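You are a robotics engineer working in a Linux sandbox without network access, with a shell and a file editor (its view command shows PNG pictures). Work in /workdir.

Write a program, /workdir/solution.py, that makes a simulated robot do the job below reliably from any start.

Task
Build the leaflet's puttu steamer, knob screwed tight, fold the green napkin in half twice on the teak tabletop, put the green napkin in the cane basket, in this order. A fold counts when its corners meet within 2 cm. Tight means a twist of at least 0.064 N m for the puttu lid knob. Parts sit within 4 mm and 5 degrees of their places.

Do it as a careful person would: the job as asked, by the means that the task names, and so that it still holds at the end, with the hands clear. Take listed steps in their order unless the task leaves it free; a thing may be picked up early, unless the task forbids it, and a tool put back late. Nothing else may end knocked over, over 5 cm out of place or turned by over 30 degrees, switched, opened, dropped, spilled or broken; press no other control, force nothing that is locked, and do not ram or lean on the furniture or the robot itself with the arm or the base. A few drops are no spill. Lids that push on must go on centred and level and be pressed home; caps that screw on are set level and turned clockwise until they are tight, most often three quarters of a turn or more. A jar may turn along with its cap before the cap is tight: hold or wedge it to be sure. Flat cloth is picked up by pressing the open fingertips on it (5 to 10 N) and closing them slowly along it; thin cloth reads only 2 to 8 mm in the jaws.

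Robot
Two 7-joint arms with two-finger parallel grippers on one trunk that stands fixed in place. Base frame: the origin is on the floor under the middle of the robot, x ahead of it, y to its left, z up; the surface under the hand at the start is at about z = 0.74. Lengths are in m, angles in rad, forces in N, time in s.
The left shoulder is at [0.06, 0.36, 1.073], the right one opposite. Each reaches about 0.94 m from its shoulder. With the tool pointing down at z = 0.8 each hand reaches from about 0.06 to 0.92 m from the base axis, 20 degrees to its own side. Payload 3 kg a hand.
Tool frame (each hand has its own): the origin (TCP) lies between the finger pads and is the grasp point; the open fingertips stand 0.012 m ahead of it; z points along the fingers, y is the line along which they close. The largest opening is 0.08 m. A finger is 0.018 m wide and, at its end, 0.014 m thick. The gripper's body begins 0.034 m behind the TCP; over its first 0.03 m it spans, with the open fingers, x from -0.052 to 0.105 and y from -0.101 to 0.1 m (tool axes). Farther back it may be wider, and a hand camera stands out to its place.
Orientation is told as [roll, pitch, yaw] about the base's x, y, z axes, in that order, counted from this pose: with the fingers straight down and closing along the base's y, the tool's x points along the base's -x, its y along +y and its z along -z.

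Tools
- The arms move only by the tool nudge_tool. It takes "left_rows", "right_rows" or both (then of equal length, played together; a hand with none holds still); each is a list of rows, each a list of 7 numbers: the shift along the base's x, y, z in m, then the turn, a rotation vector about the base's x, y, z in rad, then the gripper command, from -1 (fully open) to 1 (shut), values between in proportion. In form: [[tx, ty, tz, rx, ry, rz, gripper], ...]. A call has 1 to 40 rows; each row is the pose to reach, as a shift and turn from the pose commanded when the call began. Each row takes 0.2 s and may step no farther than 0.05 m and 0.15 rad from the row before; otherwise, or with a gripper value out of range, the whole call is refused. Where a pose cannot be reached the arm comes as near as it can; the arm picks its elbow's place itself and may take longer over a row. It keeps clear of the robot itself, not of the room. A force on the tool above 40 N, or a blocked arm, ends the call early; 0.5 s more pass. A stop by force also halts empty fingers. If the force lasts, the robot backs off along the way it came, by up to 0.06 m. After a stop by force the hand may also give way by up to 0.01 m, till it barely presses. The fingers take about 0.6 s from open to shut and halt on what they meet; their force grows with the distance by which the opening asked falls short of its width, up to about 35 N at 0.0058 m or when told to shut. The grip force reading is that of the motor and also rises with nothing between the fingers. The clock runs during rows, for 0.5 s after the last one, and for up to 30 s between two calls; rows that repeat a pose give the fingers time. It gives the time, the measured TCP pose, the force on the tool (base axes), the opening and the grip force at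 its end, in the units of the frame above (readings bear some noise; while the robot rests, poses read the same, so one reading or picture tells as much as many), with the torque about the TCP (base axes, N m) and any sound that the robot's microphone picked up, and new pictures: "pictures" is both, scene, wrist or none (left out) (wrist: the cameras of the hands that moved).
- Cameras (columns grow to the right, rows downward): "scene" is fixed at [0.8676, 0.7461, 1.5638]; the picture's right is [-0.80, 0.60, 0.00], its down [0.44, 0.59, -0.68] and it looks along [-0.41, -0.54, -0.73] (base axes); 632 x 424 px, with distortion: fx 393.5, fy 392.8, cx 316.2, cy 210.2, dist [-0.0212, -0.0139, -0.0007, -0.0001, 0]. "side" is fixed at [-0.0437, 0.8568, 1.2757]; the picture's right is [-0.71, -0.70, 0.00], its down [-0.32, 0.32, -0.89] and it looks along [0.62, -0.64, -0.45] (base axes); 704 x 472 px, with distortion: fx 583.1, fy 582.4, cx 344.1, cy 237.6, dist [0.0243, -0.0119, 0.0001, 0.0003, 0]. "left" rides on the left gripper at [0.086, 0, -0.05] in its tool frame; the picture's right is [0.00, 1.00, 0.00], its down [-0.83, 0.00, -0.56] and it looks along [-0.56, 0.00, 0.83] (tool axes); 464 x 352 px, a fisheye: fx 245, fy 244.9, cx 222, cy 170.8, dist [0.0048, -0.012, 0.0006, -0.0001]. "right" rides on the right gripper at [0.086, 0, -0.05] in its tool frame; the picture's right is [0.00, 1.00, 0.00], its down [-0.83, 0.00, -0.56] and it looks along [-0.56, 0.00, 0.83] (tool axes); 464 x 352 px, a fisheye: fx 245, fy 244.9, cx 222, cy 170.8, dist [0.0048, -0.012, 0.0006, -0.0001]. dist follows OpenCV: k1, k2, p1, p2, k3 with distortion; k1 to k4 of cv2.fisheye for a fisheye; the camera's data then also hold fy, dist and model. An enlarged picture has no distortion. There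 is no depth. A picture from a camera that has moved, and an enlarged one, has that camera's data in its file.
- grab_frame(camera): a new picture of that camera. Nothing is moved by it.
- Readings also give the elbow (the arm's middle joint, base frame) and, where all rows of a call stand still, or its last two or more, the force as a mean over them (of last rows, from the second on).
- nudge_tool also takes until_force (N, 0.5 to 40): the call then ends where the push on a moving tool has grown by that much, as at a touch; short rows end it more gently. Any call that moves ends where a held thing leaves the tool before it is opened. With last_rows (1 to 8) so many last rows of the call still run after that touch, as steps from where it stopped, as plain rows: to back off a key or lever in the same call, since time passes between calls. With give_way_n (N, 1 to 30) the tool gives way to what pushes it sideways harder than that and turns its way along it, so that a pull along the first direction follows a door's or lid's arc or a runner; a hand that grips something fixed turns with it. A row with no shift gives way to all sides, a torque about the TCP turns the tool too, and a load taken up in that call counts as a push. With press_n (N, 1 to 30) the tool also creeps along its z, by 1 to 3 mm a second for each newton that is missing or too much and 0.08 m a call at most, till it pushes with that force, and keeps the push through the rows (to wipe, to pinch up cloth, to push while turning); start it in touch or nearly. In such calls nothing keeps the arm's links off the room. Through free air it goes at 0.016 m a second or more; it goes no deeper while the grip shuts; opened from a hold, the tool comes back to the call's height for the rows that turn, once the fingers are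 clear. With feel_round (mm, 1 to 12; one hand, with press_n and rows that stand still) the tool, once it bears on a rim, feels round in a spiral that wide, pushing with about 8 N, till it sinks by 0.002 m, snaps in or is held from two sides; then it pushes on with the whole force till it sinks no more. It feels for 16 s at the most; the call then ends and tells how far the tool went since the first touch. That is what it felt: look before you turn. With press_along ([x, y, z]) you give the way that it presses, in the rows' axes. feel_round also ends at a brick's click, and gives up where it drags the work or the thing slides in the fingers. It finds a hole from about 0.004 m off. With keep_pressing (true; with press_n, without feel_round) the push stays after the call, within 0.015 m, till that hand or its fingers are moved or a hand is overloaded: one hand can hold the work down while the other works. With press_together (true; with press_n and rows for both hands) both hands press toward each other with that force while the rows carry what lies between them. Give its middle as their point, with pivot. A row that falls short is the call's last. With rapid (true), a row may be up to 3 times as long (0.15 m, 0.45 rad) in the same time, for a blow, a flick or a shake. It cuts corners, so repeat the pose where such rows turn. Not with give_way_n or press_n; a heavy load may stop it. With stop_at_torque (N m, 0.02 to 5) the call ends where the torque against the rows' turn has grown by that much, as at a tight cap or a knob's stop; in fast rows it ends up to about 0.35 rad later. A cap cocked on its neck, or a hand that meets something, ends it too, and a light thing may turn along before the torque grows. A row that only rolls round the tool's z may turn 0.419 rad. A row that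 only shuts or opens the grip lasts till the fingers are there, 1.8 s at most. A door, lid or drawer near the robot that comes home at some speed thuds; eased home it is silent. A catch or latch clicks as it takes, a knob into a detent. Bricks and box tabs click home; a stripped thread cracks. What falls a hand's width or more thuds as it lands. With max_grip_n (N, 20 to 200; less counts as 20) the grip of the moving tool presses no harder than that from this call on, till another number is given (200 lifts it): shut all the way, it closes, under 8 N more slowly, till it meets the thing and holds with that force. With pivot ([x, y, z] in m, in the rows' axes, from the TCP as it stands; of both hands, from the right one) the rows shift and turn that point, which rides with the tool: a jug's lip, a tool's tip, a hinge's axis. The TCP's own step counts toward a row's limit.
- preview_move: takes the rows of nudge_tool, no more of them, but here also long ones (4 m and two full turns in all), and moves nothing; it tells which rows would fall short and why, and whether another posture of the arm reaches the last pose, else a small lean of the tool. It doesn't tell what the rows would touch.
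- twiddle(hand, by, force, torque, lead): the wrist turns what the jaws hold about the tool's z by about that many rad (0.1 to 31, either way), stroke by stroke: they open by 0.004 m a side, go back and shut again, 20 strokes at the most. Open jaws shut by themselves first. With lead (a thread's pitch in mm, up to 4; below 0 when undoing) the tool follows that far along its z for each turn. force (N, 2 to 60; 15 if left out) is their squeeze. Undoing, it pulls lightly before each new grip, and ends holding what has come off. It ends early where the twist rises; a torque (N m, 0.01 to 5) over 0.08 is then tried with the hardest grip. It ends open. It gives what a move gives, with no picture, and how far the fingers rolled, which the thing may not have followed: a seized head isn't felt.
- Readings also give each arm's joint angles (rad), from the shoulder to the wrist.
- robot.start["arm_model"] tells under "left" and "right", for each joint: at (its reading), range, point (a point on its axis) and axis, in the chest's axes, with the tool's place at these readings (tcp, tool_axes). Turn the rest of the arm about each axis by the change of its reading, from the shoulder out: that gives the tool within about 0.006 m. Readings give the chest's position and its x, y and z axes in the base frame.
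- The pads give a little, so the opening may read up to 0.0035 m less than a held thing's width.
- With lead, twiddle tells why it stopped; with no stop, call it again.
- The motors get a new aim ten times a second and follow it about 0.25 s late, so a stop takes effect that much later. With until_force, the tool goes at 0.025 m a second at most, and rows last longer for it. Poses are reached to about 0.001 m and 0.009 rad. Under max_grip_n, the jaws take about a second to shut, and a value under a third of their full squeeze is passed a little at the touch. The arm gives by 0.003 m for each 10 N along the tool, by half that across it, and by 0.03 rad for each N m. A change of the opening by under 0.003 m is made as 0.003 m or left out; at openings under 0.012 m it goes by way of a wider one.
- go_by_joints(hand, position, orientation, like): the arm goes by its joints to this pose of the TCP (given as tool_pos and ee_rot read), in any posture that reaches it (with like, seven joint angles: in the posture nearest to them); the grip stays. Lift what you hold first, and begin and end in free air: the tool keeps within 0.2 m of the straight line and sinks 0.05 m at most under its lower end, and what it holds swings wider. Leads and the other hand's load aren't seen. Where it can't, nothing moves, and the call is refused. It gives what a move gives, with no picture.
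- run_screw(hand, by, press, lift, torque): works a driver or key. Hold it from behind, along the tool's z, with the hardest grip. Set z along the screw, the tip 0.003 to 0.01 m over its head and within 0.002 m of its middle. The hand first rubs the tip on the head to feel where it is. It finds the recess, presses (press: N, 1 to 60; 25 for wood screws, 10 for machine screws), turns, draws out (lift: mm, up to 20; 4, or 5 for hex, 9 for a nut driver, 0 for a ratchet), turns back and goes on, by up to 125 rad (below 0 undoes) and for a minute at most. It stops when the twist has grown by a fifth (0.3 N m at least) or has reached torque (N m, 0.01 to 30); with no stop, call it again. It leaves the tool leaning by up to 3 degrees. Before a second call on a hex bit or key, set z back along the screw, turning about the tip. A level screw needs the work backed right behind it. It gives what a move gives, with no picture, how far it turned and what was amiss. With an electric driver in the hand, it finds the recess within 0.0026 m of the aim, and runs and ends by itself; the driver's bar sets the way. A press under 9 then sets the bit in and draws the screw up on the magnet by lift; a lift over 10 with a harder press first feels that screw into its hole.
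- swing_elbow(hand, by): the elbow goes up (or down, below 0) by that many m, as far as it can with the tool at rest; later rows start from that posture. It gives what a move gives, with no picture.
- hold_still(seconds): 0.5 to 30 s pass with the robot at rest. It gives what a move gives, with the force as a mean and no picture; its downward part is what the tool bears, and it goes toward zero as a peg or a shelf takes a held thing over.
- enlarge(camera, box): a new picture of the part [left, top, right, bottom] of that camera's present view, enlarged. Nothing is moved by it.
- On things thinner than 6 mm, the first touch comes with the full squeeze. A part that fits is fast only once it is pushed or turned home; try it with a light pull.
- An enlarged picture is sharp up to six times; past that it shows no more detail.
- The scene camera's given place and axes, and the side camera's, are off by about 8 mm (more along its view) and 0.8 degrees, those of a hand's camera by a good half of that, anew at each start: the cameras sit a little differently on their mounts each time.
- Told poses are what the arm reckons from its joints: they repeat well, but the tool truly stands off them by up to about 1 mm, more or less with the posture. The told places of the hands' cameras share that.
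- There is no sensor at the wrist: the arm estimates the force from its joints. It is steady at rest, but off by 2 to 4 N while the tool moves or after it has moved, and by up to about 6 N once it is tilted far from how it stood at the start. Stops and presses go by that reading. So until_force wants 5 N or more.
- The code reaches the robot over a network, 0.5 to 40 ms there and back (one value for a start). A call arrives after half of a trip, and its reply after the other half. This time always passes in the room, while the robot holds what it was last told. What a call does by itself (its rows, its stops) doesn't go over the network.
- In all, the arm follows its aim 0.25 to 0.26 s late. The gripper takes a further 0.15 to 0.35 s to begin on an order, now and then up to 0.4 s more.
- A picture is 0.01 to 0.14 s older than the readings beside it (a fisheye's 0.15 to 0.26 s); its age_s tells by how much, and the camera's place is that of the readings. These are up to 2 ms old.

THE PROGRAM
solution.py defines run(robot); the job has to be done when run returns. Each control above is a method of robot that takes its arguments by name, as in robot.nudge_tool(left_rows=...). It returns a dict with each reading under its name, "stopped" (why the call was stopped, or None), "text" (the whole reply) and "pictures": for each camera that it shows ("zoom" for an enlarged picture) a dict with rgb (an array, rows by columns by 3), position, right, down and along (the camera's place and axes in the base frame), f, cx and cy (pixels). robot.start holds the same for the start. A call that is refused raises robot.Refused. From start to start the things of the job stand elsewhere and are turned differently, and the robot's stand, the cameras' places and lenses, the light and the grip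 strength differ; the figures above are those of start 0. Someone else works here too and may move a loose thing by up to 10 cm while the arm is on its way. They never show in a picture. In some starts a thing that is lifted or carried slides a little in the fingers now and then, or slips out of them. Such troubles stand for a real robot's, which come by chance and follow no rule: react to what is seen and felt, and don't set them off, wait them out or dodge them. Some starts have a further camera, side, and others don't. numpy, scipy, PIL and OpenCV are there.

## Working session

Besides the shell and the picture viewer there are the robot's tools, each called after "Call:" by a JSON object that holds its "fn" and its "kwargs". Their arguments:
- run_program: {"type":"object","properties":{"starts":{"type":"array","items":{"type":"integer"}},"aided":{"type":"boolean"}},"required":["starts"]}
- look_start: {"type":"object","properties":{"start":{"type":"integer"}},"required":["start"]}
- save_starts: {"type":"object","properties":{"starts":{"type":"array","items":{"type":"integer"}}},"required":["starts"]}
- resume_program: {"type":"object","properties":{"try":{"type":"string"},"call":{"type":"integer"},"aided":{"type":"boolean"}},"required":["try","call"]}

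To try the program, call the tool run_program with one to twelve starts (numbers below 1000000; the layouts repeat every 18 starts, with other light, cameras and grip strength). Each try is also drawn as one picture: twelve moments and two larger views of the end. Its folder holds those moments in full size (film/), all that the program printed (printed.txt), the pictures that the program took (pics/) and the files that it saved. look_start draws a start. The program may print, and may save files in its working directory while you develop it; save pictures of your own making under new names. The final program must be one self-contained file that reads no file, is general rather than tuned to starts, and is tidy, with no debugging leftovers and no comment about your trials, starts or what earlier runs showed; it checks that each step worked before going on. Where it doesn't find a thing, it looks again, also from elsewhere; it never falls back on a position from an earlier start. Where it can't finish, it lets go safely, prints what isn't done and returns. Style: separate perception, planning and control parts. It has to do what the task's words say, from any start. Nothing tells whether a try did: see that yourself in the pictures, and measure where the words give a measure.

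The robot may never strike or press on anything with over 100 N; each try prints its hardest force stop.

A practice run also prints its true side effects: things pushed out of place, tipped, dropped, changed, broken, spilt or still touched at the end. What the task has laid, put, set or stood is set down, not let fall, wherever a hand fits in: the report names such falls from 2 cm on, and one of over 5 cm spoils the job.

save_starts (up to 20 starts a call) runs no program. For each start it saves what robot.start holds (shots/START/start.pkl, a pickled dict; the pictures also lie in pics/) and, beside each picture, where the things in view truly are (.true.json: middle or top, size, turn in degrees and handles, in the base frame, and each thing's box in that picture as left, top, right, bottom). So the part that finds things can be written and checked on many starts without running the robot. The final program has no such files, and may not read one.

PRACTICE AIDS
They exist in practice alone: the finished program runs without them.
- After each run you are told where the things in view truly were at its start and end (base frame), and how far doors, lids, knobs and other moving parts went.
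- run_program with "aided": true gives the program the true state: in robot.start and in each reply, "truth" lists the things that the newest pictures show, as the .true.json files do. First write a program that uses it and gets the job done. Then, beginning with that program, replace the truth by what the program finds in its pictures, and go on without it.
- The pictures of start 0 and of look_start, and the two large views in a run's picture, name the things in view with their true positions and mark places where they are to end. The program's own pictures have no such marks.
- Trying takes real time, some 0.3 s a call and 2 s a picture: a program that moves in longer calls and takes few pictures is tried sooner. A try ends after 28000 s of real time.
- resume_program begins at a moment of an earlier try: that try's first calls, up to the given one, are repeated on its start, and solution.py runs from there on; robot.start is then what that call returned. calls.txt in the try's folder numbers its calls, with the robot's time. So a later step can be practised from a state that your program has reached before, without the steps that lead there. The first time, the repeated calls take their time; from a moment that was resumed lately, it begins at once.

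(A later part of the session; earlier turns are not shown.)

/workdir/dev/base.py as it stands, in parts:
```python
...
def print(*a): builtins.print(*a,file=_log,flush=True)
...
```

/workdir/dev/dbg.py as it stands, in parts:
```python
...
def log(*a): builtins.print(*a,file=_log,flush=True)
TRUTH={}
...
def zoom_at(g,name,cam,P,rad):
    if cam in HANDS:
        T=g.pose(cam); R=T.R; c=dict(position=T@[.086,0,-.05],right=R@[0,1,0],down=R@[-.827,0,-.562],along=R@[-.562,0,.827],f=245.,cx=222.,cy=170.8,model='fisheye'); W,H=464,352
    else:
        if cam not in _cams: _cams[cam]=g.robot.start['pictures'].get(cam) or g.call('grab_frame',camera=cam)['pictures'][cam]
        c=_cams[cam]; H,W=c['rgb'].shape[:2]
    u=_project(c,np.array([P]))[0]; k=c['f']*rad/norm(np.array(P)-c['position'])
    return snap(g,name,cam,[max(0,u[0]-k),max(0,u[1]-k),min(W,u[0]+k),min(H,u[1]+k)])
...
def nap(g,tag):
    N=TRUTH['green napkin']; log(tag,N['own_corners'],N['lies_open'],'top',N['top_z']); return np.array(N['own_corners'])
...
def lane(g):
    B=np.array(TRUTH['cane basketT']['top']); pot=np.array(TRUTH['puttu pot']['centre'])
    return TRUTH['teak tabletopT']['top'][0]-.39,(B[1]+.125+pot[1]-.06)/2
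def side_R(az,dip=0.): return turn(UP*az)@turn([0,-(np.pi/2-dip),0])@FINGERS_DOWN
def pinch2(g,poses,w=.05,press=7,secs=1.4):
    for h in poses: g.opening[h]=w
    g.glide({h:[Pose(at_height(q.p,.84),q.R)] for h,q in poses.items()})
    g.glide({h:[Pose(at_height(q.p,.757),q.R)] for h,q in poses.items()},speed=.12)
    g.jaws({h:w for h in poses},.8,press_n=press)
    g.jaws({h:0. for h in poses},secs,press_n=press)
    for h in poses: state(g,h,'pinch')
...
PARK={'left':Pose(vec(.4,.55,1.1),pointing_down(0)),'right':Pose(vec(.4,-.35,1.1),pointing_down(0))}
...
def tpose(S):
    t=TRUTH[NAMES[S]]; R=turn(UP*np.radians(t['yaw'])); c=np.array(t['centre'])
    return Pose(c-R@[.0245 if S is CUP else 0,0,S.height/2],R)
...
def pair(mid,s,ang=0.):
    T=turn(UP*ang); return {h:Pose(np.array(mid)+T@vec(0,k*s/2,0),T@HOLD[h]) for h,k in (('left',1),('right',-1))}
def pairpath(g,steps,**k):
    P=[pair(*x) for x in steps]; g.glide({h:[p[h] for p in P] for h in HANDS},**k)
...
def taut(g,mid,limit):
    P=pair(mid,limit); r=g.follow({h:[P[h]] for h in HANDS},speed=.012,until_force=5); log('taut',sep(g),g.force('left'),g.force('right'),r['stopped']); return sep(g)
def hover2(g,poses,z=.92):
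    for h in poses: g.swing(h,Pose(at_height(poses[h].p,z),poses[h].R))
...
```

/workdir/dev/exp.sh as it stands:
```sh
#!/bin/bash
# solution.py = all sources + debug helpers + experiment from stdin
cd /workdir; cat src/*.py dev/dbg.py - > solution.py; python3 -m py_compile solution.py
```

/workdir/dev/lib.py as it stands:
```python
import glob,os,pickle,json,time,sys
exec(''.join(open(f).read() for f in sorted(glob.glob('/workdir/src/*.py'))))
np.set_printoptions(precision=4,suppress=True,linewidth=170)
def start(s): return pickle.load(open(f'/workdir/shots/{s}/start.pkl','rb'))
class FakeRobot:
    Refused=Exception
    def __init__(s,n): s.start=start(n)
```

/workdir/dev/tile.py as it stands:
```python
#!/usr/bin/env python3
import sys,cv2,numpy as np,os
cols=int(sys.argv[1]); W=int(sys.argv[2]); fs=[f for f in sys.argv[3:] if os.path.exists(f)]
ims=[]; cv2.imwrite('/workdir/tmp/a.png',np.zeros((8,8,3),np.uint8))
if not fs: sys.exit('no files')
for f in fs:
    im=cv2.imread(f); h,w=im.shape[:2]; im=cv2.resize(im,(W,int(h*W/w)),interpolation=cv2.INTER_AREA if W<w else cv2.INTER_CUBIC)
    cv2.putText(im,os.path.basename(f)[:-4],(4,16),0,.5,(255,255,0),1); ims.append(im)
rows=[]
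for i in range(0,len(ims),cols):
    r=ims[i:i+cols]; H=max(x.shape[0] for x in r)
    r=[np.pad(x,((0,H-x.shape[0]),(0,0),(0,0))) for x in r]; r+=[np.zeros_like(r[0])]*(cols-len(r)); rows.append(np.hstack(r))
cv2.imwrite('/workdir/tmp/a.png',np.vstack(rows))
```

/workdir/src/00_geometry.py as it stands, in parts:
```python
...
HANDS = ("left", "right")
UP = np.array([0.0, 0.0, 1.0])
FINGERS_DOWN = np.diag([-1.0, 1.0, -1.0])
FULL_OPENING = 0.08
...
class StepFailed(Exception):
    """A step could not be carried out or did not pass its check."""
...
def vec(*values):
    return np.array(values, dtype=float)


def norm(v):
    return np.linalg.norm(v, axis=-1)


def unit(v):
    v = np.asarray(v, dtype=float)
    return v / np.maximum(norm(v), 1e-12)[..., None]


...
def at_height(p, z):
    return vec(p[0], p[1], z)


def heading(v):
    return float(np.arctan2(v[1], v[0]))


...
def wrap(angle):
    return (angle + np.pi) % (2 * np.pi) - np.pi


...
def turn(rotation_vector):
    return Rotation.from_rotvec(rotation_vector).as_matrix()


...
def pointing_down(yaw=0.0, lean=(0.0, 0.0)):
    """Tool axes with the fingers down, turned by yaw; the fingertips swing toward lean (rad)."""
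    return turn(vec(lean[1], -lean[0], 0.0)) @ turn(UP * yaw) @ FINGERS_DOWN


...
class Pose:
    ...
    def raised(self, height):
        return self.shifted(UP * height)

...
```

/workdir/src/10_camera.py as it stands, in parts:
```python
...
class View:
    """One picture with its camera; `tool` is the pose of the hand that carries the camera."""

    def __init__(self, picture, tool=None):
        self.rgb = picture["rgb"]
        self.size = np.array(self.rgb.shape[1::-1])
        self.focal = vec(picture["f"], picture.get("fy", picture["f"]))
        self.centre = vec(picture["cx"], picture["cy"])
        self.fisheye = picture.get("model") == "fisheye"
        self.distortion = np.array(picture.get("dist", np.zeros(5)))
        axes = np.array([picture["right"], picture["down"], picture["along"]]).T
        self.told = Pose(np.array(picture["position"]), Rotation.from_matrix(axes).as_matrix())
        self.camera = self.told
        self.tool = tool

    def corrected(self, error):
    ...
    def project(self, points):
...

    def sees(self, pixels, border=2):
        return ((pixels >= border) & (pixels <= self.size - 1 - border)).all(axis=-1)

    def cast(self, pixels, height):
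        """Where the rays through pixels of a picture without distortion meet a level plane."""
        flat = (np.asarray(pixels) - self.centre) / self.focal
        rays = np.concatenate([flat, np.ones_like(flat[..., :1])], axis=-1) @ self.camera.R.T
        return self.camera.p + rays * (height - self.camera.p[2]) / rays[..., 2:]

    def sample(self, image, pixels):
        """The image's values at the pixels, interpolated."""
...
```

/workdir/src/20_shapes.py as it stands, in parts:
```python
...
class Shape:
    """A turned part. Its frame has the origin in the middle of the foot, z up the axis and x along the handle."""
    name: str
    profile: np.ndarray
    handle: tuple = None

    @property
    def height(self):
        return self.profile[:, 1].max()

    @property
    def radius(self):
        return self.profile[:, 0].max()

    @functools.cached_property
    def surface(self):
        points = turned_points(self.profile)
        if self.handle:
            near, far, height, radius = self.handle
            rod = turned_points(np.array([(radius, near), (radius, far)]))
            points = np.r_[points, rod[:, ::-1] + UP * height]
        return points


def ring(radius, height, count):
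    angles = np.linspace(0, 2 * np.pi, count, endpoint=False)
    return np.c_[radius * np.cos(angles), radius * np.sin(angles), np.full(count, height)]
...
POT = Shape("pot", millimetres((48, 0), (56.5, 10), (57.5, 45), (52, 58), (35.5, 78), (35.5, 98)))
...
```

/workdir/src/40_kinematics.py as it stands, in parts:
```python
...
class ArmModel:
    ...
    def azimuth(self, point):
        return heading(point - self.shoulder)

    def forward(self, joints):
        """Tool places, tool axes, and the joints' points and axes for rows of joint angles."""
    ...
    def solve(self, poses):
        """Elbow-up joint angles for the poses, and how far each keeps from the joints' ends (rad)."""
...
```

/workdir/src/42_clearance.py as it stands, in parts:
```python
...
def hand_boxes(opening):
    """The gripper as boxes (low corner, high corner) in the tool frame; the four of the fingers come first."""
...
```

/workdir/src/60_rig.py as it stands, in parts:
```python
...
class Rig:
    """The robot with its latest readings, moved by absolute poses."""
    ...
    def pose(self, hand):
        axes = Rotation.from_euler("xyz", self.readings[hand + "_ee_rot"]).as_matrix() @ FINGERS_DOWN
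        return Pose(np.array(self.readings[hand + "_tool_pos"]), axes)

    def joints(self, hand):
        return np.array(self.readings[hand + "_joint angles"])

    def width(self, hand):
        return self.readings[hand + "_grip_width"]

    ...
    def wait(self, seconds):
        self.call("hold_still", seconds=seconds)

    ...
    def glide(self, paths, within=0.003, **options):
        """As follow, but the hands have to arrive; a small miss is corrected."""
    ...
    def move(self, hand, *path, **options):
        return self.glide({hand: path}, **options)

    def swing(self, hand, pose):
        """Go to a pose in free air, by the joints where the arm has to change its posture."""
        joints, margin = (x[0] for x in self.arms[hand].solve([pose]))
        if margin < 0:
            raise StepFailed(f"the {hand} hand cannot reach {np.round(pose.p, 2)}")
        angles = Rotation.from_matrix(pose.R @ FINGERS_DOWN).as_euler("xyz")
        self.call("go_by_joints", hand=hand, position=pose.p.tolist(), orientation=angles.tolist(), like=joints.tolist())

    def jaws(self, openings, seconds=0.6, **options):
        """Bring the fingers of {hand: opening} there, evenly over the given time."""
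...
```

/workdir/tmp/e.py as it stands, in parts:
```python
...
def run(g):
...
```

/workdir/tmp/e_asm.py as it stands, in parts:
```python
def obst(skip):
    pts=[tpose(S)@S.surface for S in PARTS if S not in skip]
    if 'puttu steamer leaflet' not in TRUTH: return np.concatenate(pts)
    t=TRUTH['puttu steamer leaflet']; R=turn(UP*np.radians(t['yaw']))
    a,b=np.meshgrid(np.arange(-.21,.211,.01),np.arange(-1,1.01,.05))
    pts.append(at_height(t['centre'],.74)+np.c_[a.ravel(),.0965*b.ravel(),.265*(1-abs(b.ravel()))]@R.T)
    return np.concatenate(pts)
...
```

View /workdir/tmp/p0.png

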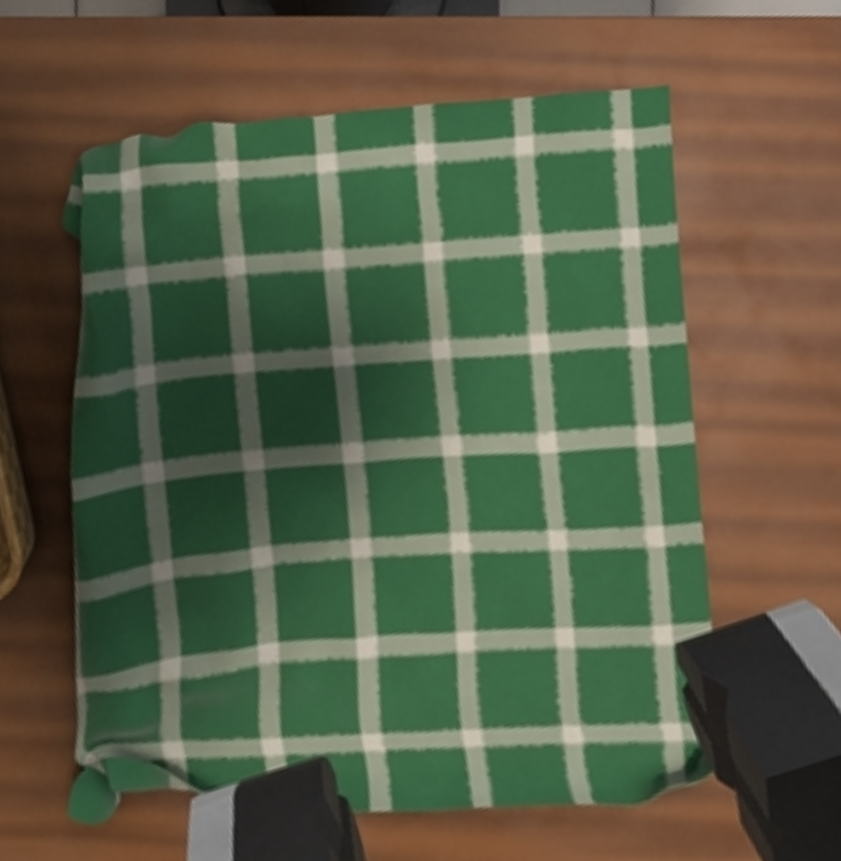

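```bash
cd /workdir
cat > src/30_napkin.py <<'E'
# ---------------------------------------------------------------------------
# Perception: the napkin
# ---------------------------------------------------------------------------

NAPKIN_SIDE = 0.36
PLAID_PERIOD, PLAID_STRIPE, PLAID_MARGINS = 0.05, 0.011, (0.025, 0.035)


class Plan:
    """Pictures laid on a level plane and seen from above; rows run along x, columns along y."""

    def __init__(self, views, low, high, height, step=0.001):
        self.low, self.step, self.height = np.array(low[:2]), step, height
        x, y = np.meshgrid(np.arange(low[0], high[0], step), np.arange(low[1], high[1], step), indexing="ij")
        points = np.dstack([x, y, np.full_like(x, height)])
        self.rgb, self.seen = np.zeros((*x.shape, 3), np.float32), np.zeros(x.shape, bool)
        for view in views:
            pixels = view.project(points)
            fresh = view.sees(pixels) & (view.sample(view.own_hand, pixels) == 0) & ~self.seen
            self.rgb[fresh] = view.sample(view.rgb, pixels)[fresh]
            self.seen |= fresh
        light = np.log(cv2.GaussianBlur(self.rgb, (0, 0), 1.0) + 4)
        self.redness, self.blueness = light[..., 0] - light[..., 1], light[..., 2] - light[..., 1]

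    def points(self, cells):
        """The places of cells given as (column, row)."""
        cells = np.reshape(cells, (-1, 2))
        return np.c_[self.low + cells[:, ::-1] * self.step, np.full(len(cells), self.height)]

    def cells(self, points):
        return ((points[..., :2] - self.low) / self.step)[..., ::-1]

    def at(self, image, points):
        return ndimage.map_coordinates(image, np.moveaxis(self.cells(points)[..., ::-1], -1, 0), order=0)

    def disc(self, diameter):
        return cv2.getStructuringElement(cv2.MORPH_ELLIPSE, (int(diameter / self.step) | 1,) * 2)

    def morph(self, mask, operation, diameter):
        return cv2.morphologyEx(mask.astype(np.uint8), operation, self.disc(diameter)) > 0


def largest_patch(mask):
    labels, count = ndimage.label(mask)
    return ndimage.binary_fill_holes(labels == 1 + np.argmax(np.bincount(labels.ravel(), minlength=2)[1:]))


@dataclass(frozen=True)
class Tip:
    """A point of the outline that sticks out, the two edges that leave it, and how much it looks like a corner."""
    p: np.ndarray
    edges: np.ndarray
    likeness: float

    @property
    def inward(self):
        return unit(self.edges.sum(axis=0))


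class Napkin:
    """The napkin as it lies."""

    def __init__(self, plan):
        self.plan = plan
        green = plan.morph(plan.seen & (plan.redness < -0.3), cv2.MORPH_OPEN, 0.003)
        body = largest_patch(plan.morph(green, cv2.MORPH_CLOSE, 0.021))
        pale = plan.seen & (plan.redness < 0.15) & (plan.blueness > -0.55) & plan.morph(body, cv2.MORPH_DILATE, 0.017)
        self.mask = largest_patch(plan.morph(pale | green, cv2.MORPH_OPEN, 0.003) & plan.morph(body, cv2.MORPH_DILATE, 0.017))
        self.area = self.mask.sum() * plan.step ** 2
        if self.area < 0.004:
            raise StepFailed("the napkin is not in sight")
        self.whole = not (plan.morph(self.mask, cv2.MORPH_DILATE, 0.007) & ~np.pad(plan.seen[1:-1, 1:-1], 1)).any()
        self.stripes = np.clip((plan.redness + 0.55) / 0.4, 0, 1)
        contour = max(cv2.findContours(self.mask.astype(np.uint8), cv2.RETR_EXTERNAL, cv2.CHAIN_APPROX_NONE)[0], key=len)
        self.outline = evenly_spaced(plan.points(contour), 0.002)
        self.middle = plan.points(np.argwhere(self.mask).mean(axis=0)[::-1])[0]

    @functools.cached_property
    def tips(self):
        ahead, behind = np.roll(self.outline, -12, axis=0) - self.outline, np.roll(self.outline, 12, axis=0) - self.outline
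        sharpness = (unit(ahead) * unit(behind)).sum(axis=1)
        convex = self.plan.at(self.mask, self.outline + (ahead + behind) / 4)
        peaks = convex & (sharpness > -0.8) & (sharpness == ndimage.maximum_filter1d(sharpness * convex - ~convex, 17, mode="wrap"))
        return [self.tip_at(i) for i in np.flatnonzero(peaks)]

    def tip_at(self, index):
        point = self.outline[index]
        runs = [np.take(self.outline, index + side * np.arange(3, 22), axis=0, mode="wrap") for side in (1, -1)]
        edges = np.array([unit(run[-8:].mean(axis=0) - run[:8].mean(axis=0)) for run in runs])
        return Tip(point, edges, self.corner_likeness(point, edges))

    def corner_likeness(self, point, edges):
        """How well the plaid at a tip matches that of a corner which lies flat (1 at best)."""
        u, v = np.meshgrid(*[np.arange(0.003, 0.056, 0.002)] * 2)
        patch = point + u[..., None] * edges[0] + v[..., None] * edges[1]
        stripes, inside = self.plan.at(self.stripes, patch), self.plan.at(self.mask, patch)
        best = 0.0
        for first, second in itertools.product(np.arange(0.019, 0.038, 0.003), repeat=2):
            pattern = np.maximum(np.abs(u - first) < PLAID_STRIPE / 2, np.abs(v - second) < PLAID_STRIPE / 2)
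            best = max(best, np.corrcoef(pattern.ravel(), (stripes * inside).ravel() + 1e-9 * u.ravel())[0, 1])
        return best * inside.mean() * np.clip(2 - 2 * abs(edges[0] @ edges[1]) / 0.8, 0, 1)


def evenly_spaced(loop, spacing):
    loop = ndimage.gaussian_filter1d(loop, 1.0, axis=0, mode="wrap")
    loop = np.r_[loop, loop[:1]]
    along = np.r_[0, np.cumsum(norm(np.diff(loop, axis=0)))]
    return np.stack([np.interp(np.arange(0, along[-1], spacing), along, values) for values in loop.T], axis=1)


E
python3 - <<'E'
s=open('/workdir/src/10_camera.py').read()
s=s.replace('''    def __init__(self, picture, tool=None):''','''    def __init__(self, picture, tool=None, opening=FULL_OPENING):''').replace("        self.tool = tool\n","        self.tool, self.opening = tool, opening\n")
s=s.replace('''    def sees(''','''    @functools.cached_property
    def own_hand(self):
        """A mask of what the gripper that carries the camera hides."""
        mask = np.zeros(self.rgb.shape[:2], np.uint8)
        if self.tool is not None:
            hiding = [*hand_boxes(self.opening)[:4] + [[-0.0015], [0.0015]], [(-0.03, -0.102, -0.07), (0.028, 0.102, -0.034)]]
            for box in hiding:
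                corners = self.tool @ np.array(list(itertools.product(*np.transpose(box))))
                cv2.fillConvexPoly(mask, cv2.convexHull(self.project(corners).clip(-9999, 9999).astype(np.int32)), 255)
        return mask

    def sees(''')
open('/workdir/src/10_camera.py','w').write(s)
E
cat >> dev/lib.py <<'E'
def load(f):
    p=pickle.load(open(f,'rb')); v=View(p,Pose(*p['tool']) if 'tool' in p else None,p.get('opening',.08)); v.truth={t['name']+('T' if 'top' in t else ''):t for t in p.get('truth') or []}; return v
def draw_nap(N,truth=None,marks=()):
    P=N.plan; im=P.rgb[:,:,::-1].astype(np.uint8).copy(); I=lambda p:tuple(np.round(P.cells(np.array(p))).astype(int))
    cv2.polylines(im,[np.round(P.cells(N.outline)).astype(np.int32)],True,(255,0,255),1)
    for t in N.tips:
        for e in t.edges: cv2.line(im,I(t.p),I(t.p+.03*e),(0,255,255),1)
        cv2.putText(im,'%.2f'%t.likeness,I(t.p-.02*t.inward),0,.5,(0,255,255),1)
    if truth and 'green napkin' in truth:
        for i,c in enumerate(truth['green napkin']['own_corners']): cv2.circle(im,I(c),4,(0,0,255),-1); cv2.putText(im,'%d:%d'%(i,round(c[2]*1000-741)),I(np.array(c)+[.016,.004,0]),0,.45,(80,80,255),1)
    for m in marks: cv2.drawMarker(im,I(m),(255,255,255),0,14,2)
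    return im
E
cat > dev/t_nap.py <<'E'
from lib import *
fs=[]
for i,f in enumerate(sys.argv[1:]):
    v=load(f)
    if v.fisheye or v.tool is None: continue
    c=v.cast(v.size/2,.741)
    try:
        t=time.time(); N=Napkin(Plan([v],c-.28,c+.28,.742)); N.tips
    except StepFailed: continue
    o='/workdir/tmp/n_%s_%s.png'%(f.split('/')[-2],f.split('/')[-1][:-4]); cv2.imwrite(o,draw_nap(N,v.truth)); fs.append(o); print(o,N.whole,round(N.area/.1296,2),round(time.time()-t,2))
os.system('python3 /workdir/dev/tile.py 4 450 '+' '.join(fs))
E
ls runs/00[6-9]*/*.pkl | sed 's/runs.//' | tr '\n' ' ' | fold -w 4000 | head -c 2500
```

```text
006_start0/a0.pkl 006_start0/a1.pkl 006_start0/a2.pkl 006_start12/a0.pkl 006_start12/a1.pkl 006_start12/a2.pkl 006_start15/a0.pkl 006_start15/a1.pkl 006_start15/a2.pkl 006_start16/a0.pkl 006_start16/a1.pkl 006_start16/a2.pkl 006_start17/a0.pkl 006_start17/a1.pkl 006_start17/a2.pkl 006_start4/a0.pkl 006_start4/a1.pkl 006_start4/a2.pkl 006_start9/a0.pkl 006_start9/a1.pkl 006_start9/a2.pkl 007_start5/close.pkl 008_start12/a0.pkl 008_start12/a1.pkl 008_start12/a2.pkl 008_start12/o.pkl 008_start16/a0.pkl 008_start16/a1.pkl 008_start16/a2.pkl 008_start16/o.pkl 008_start17/a0.pkl 008_start17/a1.pkl 008_start17/o.pkl 008_start4/a0.pkl 008_start4/a1.pkl 008_start4/o.pkl 008_start9/a0.pkl 008_start9/a1.pkl 008_start9/o.pkl 009_start12/o.pkl 009_start16/h0.pkl 009_start16/h1.pkl 009_start16/h2.pkl 009_start16/h3.pkl 009_start16/h4.pkl 009_start16/l0.pkl 009_start16/l1.pkl 009_start16/o.pkl 009_start16/s.pkl 009_start4/h0.pkl 009_start4/h1.pkl 009_start4/h2.pkl 009_start4/h3.pkl 009_start4/h4.pkl 009_start4/l0.pkl 009_start4/l1.pkl 009_start4/o.pkl 009_start4/s.pkl 009_start9/h0.pkl 009_start9/h1.pkl 009_start9/h2.pkl 009_start9/h3.pkl 009_start9/h4.pkl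 009_start9/l0.pkl 009_start9/l1.pkl 009_start9/o.pkl 009_start9/s.pkl 
```

```bash
cd /workdir/dev; R=/workdir/runs; python3 t_nap.py $R/008*/o.pkl $R/009*/o.pkl $R/009*/l1.pkl $R/017*/t1.pkl $R/017*/t0.pkl
```

```text
/workdir/tmp/n_009_start16_l1.png True 0.35 0.14
/workdir/tmp/n_009_start4_l1.png True 0.63 0.11
/workdir/tmp/n_009_start9_l1.png False 0.31 0.11
/workdir/tmp/n_017_start4_t1.png False 0.82 0.11
/workdir/tmp/n_017_start4_t0.png True 0.63 0.09
```

View /workdir/tmp/a.png

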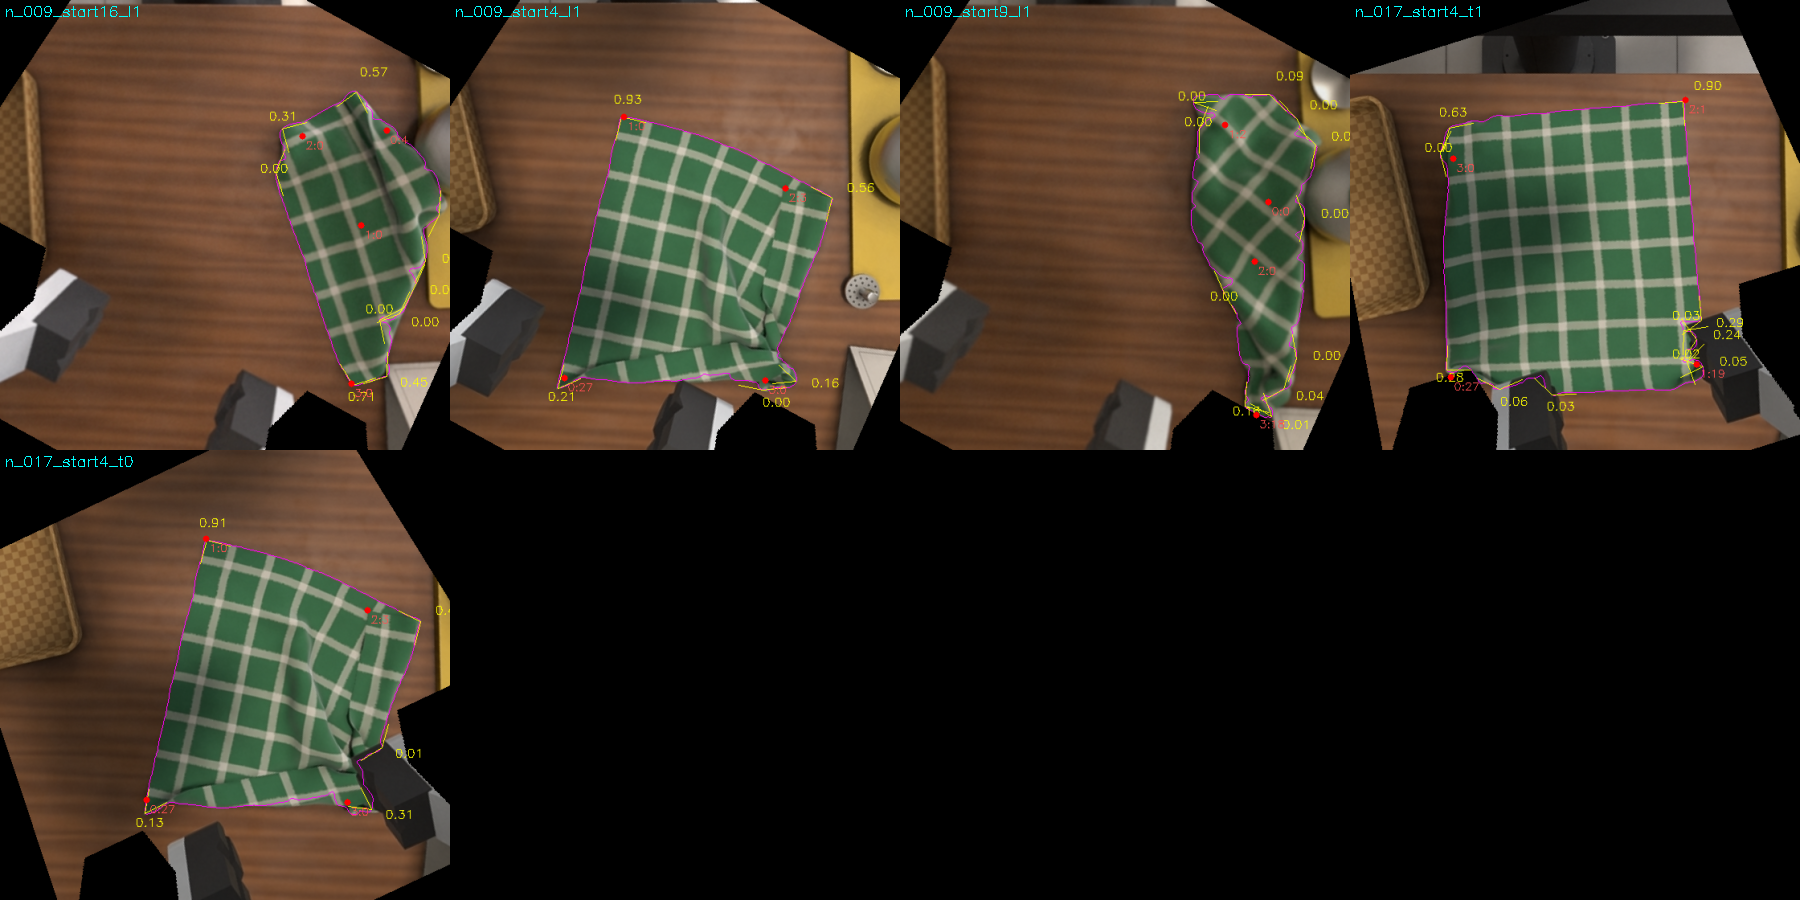

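```bash
cd /workdir/dev; python3 - <<'E'
from lib import *
g=Rig(FakeRobot(0))
for h in HANDS:
    A=g.arms[h]; p,R,P,X=A.forward(g.joints(h)[None]); print(h,p,A.low,A.high); print(np.c_[P[0],X[0]])
# draw on the scene picture
s=start(0); ims=[]
for cam in ('scene','side'):
    v=View(s['pictures'][cam]); im=cv2.resize(v.rgb[:,:,::-1],None,fx=1.3,fy=1.3)
    for h in HANDS:
        A=g.arms[h]; p,R,P,X=A.forward(g.joints(h)[None])
        for j in range(7):
            a,b=(v.project(np.array([P[0,j],P[0,j]+.1*X[0,j]]))*1.3).astype(int); cv2.line(im,tuple(a),tuple(b),(0,0,255),2); cv2.putText(im,str(j),tuple(a),0,.6,(0,255,255),2)
    cv2.imwrite('/workdir/tmp/p_%s.png'%cam,im)
for n in range(18):
    T={}
    for f in glob.glob(f'/workdir/shots/{n}/pics/*.true.json'):
        for t in json.load(open(f))['things']: T[t['name']+('T' if 'top' in t else '')]=t
    X0=T['teak tabletopT']['top'][0]-.39; B=T['cane basketT']; D=T['yellow prep board']
    sq=np.array([[1,1,0],[1,-1,0],[-1,1,0],[-1,-1,0]])
    b=np.array(B['top'])+sq*.125@turn(UP*np.radians(B['yaw'])).T; d=np.array(D['centre'])+sq*[.13,.17,0]@turn(UP*np.radians(D['yaw'])).T
    print(n,'X0 %.3f lane %.3f..%.3f w %.3f basket x %.2f yaw %d, table y to %.2f'%(X0,b[:,1].max(),d[:,1].min(),d[:,1].min()-b[:,1].max(),B['top'][0],B['yaw'],T['teak tabletopT']['top'][1]+.777),'leaf',T.get('puttu steamer leaflet',{}).get('centre'),T.get('puttu steamer leaflet',{}).get('yaw'))
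E
python3 tile.py 2 800 /workdir/tmp/p_scene.png /workdir/tmp/p_side.png
```

```text
left [[0.5022 0.4107 1.0422]] [-2.8623 -1.7279 -2.8623  0.1047 -2.8623 -0.576  -3.6477] [2.8623 1.7279 2.8623 3.0369 2.8623 3.1241 2.0769]
[[ 0.06    0.3601  1.073   0.      0.     -1.    ]
 [ 0.06    0.3601  1.073  -0.0793  0.9969  0.    ]
 [-0.0252  0.3534  1.3772  0.2697  0.0214 -0.9627]
 [ 0.0537  0.3624  1.3995 -0.1109  0.9938 -0.0089]
 [ 0.4144  0.4013  1.2491 -0.8183 -0.0862  0.5683]
 [ 0.4144  0.4013  1.2491 -0.1042  0.9946  0.001 ]
 [ 0.5021  0.4106  1.1422 -0.0012 -0.0011  1.    ]]
right [[ 0.6056 -0.1304  1.0894]] [-2.8623 -1.7279 -2.8623  0.1047 -2.8623 -0.576  -3.6477] [2.8623 1.7279 2.8623 3.0369 2.8623 3.1241 2.0769]
[[ 0.0602 -0.3599  1.073   0.      0.      1.    ]
 [ 0.0602 -0.3599  1.073  -0.3045  0.9525  0.    ]
 [ 0.0962 -0.3483  1.3867  0.1139  0.0364  0.9928]
 [ 0.1716 -0.3163  1.3769 -0.391   0.9203  0.0111]
 [ 0.5251 -0.165   1.2966  0.8395  0.3616 -0.4055]
 [ 0.5251 -0.165   1.2966 -0.3955  0.9185  0.0001]
 [ 0.6057 -0.1304  1.1894 -0.0017 -0.0006 -1.    ]]
0 X0 0.295 lane -0.168..0.225 w 0.393 basket x 0.48 yaw -97, table y to 0.78 leaf [0.845, 0.402, 0.873] -75.0
1 X0 0.345 lane -0.015..0.404 w 0.419 basket x 0.51 yaw -77, table y to 0.98 leaf None None
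2 X0 0.345 lane -0.106..0.253 w 0.360 basket x 0.55 yaw -101, table y to 0.83 leaf None None
3 X0 0.295 lane -0.144..0.269 w 0.413 basket x 0.53 yaw -83, table y to 0.83 leaf None None
4 X0 0.245 lane -0.120..0.304 w 0.424 basket x 0.42 yaw -77, table y to 0.88 leaf [0.785, 0.503, 0.873] -97.0
5 X0 0.395 lane 0.024..0.385 w 0.361 basket x 0.65 yaw -107, table y to 0.93 leaf None None
6 X0 0.295 lane -0.165..0.208 w 0.373 basket x 0.48 yaw -86, table y to 0.78 leaf None None
7 X0 0.345 lane 0.059..0.427 w 0.368 basket x 0.52 yaw -80, table y to 0.98 leaf None NoneTraceback (most recent call last):
  File "<stdin>", line 18, in <module>
KeyError: 'yellow prep board'
```

View /workdir/tmp/a.png

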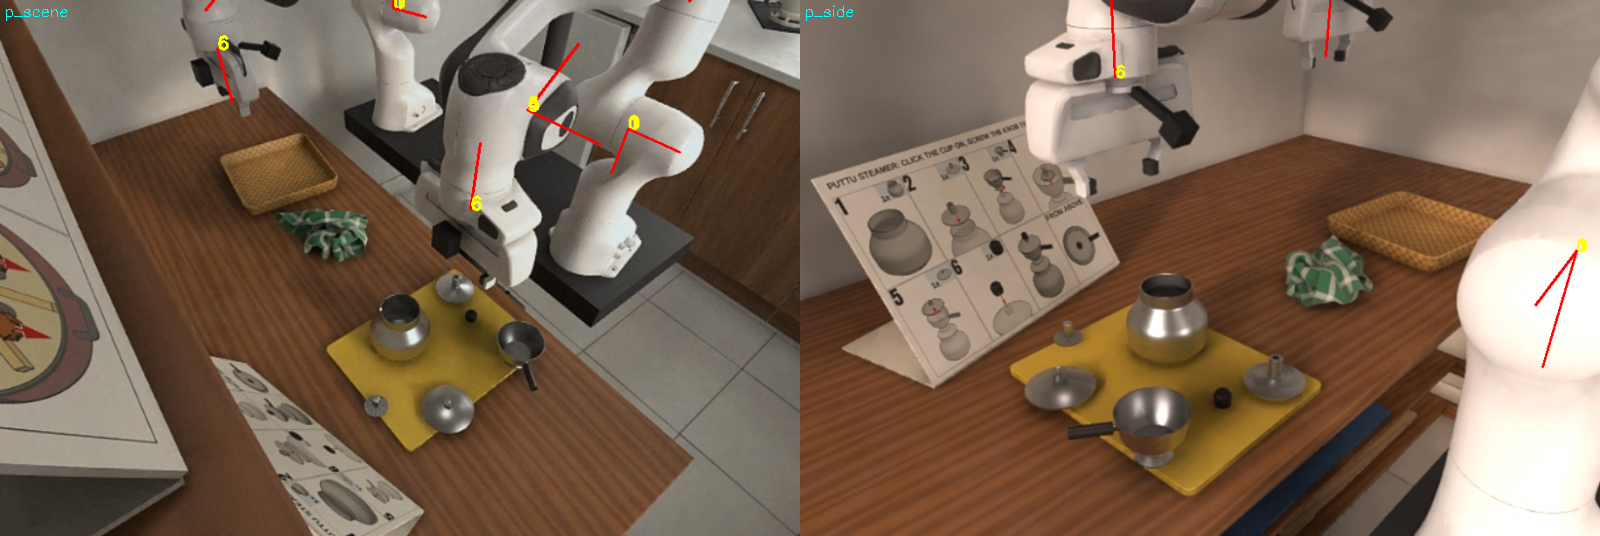

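```bash
cd /workdir; cat >> src/42_clearance.py <<'E'
def arm_balls(arm, joints):
    """The arm from the elbow to the fingers as balls: centres for each row of joint angles, and radii."""
    p, R, points, axes = arm.forward(joints)
    elbow, wrist, side = points[:, 3], points[:, 4], axes[:, 5]
    balls = [(wrist + share * (elbow - wrist), 0.075) for share in (0.25, 0.5, 0.75, 1.0)]
    balls += [(wrist + way * side, 0.062) for way in (-0.05, 0.05)]
    balls += [(p + R @ vec(*place), radius) for *place, radius in (
        (0, 0, -0.24, 0.055), (0, 0, -0.18, 0.055), (0, 0.035, -0.125, 0.05), (0, -0.035, -0.125, 0.05),
        (0, 0, -0.07, 0.038), (0, 0.07, -0.07, 0.038), (0, -0.07, -0.07, 0.038), (0.086, 0, -0.055, 0.026),
        (0, 0.03, -0.012, 0.022), (0, -0.03, -0.012, 0.022))]
    return np.stack([centre for centre, _ in balls], axis=1), np.array([radius for _, radius in balls])


def gap_between(first, second):
    """The least gap between two sets of balls, row by row."""
    (a, a_radii), (b, b_radii) = first, second
    return (norm(a[:, :, None] - b[:, None]) - a_radii[:, None] - b_radii).min(axis=(1, 2))


CAMERA_MOUNT = vec(0.086, 0.0, -0.05)
CAMERA_SLANT = np.radians(34.2)


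def viewpoint(point, distance, yaw, elevation, above_axis=0.2):
    """The tool pose from which the hand camera sees the point a little above its axis, clear of the fingers."""
    R = turn(UP * yaw) @ turn(vec(0, elevation - np.pi / 2 + CAMERA_SLANT - above_axis, 0)) @ FINGERS_DOWN
    sight = vec(-np.sin(CAMERA_SLANT - above_axis), 0, np.cos(CAMERA_SLANT - above_axis))
    return Pose(point - R @ (distance * sight + CAMERA_MOUNT), R)


E
cat >> dev/dbg.py <<'E'
def vsnap(g,name,h,P,rad):
    p=zoom_at(g,name,h,P,rad); p['opening']=g.width(h); pickle.dump(p,open(name+'.pkl','wb')); os.remove(name+'.png'); return View(p,g.pose(h),g.width(h))
import os
def fit_best(g,h,c,bias=0.):
    j,m=g.arms[h].solve(c); i=int(np.argmax(np.minimum(m,.2)-10*(m<.02)-.02*np.abs(j-g.joints(h)).max(1)+bias)); return c[i]
def draw_nap(N,marks=()):
    P=N.plan; im=P.rgb[:,:,::-1].astype(np.uint8).copy(); I=lambda p:tuple(np.round(P.cells(np.array(p))).astype(int))
    for t in N.tips:
        if t.likeness>.3: cv2.putText(im,'%.2f'%t.likeness,I(t.p-.025*t.inward-[0,.015,0]),0,.55,(0,255,255),1)
    if 'green napkin' in TRUTH:
      for i,c in enumerate(TRUTH['green napkin']['own_corners']): cv2.circle(im,I(c),4,(0,0,255),-1); cv2.putText(im,'%d:%d'%(i,round(c[2]*1000-741)),I(np.array(c)+[.016,.004,0]),0,.5,(80,80,255),2)
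    for m in marks: cv2.drawMarker(im,I(m),(255,255,0),0,18,2)
    return im
def look_nap(g,name,C):
    C=at_height(C,.742)
    if g.pose('right').p[1]>-.3: g.swing('right',PARK['right'])
    g.swing('left',fit_best(g,'left',[viewpoint(C,.52,y,1.45) for y in np.arange(-3.6,1.3,.3)]))
    v=vsnap(g,name,'left',C,.33); N=Napkin(Plan([v],C-.33,C+.33,.742)); cv2.imwrite(name+'.png',draw_nap(N)); nap(g,name); log('  area %.2f whole %s call %d'%(N.area/.1296,N.whole,g.ncall)); return N
def grip_at(p,closing,flip=0): return Pose(at_height(p,.753),pointing_down(heading(closing)-np.pi/2+flip*np.pi))
def release(g,hands):
    g.jaws({h:.05 for h in hands},1.4,press_n=4); g.glide({h:[g.pose(h).raised(.05),g.pose(h).raised(.16)] for h in hands},speed=.12)
def push_board(g):
    D=TRUTH['yellow prep board']; c=np.array(D['centre']); P=vec(c[0]+.0,c[1]-.15,.7545); R=pointing_down(-np.pi/2); L='left'
    pot=tpose(POT).p; P[0]=pot[0]-.085 if pot[0]-.085>c[0]-.06 else pot[0]+.085
    R=pointing_down(-np.pi/2+np.pi*0,(0,.75)) 
    g.swing(L,Pose(P+vec(0,-.03,.18),R)); g.jaws({L:0},.2); g.move(L,Pose(P+vec(0,-.0,.002),R)); g.move(L,Pose(P+vec(0,.17,.002),R),speed=.1); g.move(L,Pose(P+vec(0,.1,.2),R)); g.jaws({L:.05},.2)
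E
cat > tmp/e.py <<'E'
def hang_lay(g,tip,X,Y0,sense,tag):
    L='left'; P=tip.p+.02*tip.inward
    c=[grip_at(P,tip.inward,f) for f in (0,1)]; G=fit_best(g,L,c)
    hover2(g,{L:G}); pinch2(g,{L:G})
    if g.width(L)<.0008: g.jaws({L:.05}); g.move(L,g.pose(L).raised(.15)); return
    # sense +1: the cloth side of the pad leads
    yaw0=heading(-G.R[:,0]); d=wrap(np.pi/2*sense-heading(tip.inward)); az=g.arms[L].azimuth(vec(X,Y0+.25,0))
    y1=min([yaw0+d+k*2*np.pi for k in (-1,0,1)],key=lambda y:abs(y-az+.78)); y0=min([yaw0+k*2*np.pi for k in (-1,0,1)],key=lambda y:abs(y-g.arms[L].azimuth(P)+.78))
    if abs(y1-az+.78)>2.3: y1=np.clip(y1,az-.78-2.3,az-.78+2.3)
    a=at_height(P,1.0); b=vec(X,Y0,1.27)
    g.move(L,*[Pose(a+(b-a)*t,pointing_down(y0+(y1-y0)*t)) for t in (0,.25,.5,.75,1)],speed=.22,spin=.7); R=pointing_down(y1); g.wait(1)
    zoom_at(g,tag+'h','scene',[X,Y0,1.],.3); nap(g,'hang')
    g.move(L,*[Pose(vec(X,Y0+y,z),R) for y,z in [(.0,1.235),(.08,1.2),(.3,.98),(.5,.79),(.54,.765)]],speed=.18); g.jaws({L:.05}); g.move(L,g.pose(L).raised(.15))
def two_lay(g,a,b,inward,X0,Y,tag):
    if a[1]<b[1]: a,b=b,a
    along=unit(a-b); n=np.cross(UP,along); n*=np.sign(n@inward)
    a,b=a-.012*along+.012*n,b+.012*along+.012*n
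    ang=heading(a-b)-np.pi/2; mid=at_height((a+b)/2,.76); s=norm(a-b)
    P=pair(mid,s,ang); hover2(g,P); pinch2(g,P)
    if min(g.width(h) for h in HANDS)<.0008: log('missed'); release(g,HANDS); return
    s=min(s-.015,.3); M=vec(X0+.1,Y,1.17)
    pairpath(g,[(mid+UP*.15,s,ang),(mid+UP*.3,s,ang)]+[((mid+UP*.3)*(1-t)+t*M,s,ang*(1-t)) for t in (.25,.5,.75,1)])
    s=taut(g,M,.42)-.012
    zoom_at(g,tag+'h','scene',M-UP*.2,.3); nap(g,'hang')
    pairpath(g,[(vec(X0+x,Y,z),s) for x,z in [(0,1.15),(.0,1.09),(.07,1.06),(.22,.91),(.34,.79),(.38,.757)]],speed=.15)
    release(g,HANDS)
@guarded
def run(g):
    X0=TRUTH['teak tabletopT']['top'][0]-.39; B=TRUTH['cane basketT']; a=np.radians(B['yaw']); Y0=B['top'][1]+.125*(abs(np.cos(a))+abs(np.sin(a))); Y=Y0+.21
    N=look_nap(g,'a0',TRUTH['green napkin']['centre'])
    push_board(g)
    tip=max(N.tips,key=lambda t:t.likeness+8*norm(t.p-N.middle)); X=X0+.2
    hang_lay(g,tip,X,Y0+.02,1,'a0'); N=look_nap(g,'a1',[X,Y0+.27])
    tip=min(N.tips,key=lambda t:t.p[1]-.02*t.likeness)
    hang_lay(g,tip,X,Y0+.02,-1,'a1'); N=look_nap(g,'a2',[X,Y0+.27])
    A=min(N.tips,key=lambda t:t.p[1]-.02*t.likeness)
    for it in range(3):
        good=[t for t in N.tips if t.likeness>.7]
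        prs=[(s.likeness+t.likeness+norm(s.p-t.p),s,t) for s,t in itertools.combinations(good,2) if .27<norm(s.p-t.p)<.37]
        if prs: _,A,T=max(prs,key=lambda x:x[0]); P=T.p; log('pair')
        else:
            if it: A=max(N.tips,key=lambda t:t.likeness)
            d=norm(N.outline-A.p); ax=unit(N.middle-A.p); lat=np.abs(np.cross(ax,N.outline-A.p)[:,2])
            P=N.outline[np.argmax(np.where((d>.2)&(d<.365),lat+.2*d,-1))]; log('side')
        cv2.imwrite('a%d.png'%(it+2),draw_nap(N,[A.p,P]))
        two_lay(g,A.p,P,N.middle-(A.p+P)/2,X0,Y,'a%d'%(it+2)); N=look_nap(g,'a%d'%(it+3),[X0+.21,Y])
        if N.area>.96*.1296: break
E
dev/exp.sh < tmp/e.py
```

```text
(no output)
```

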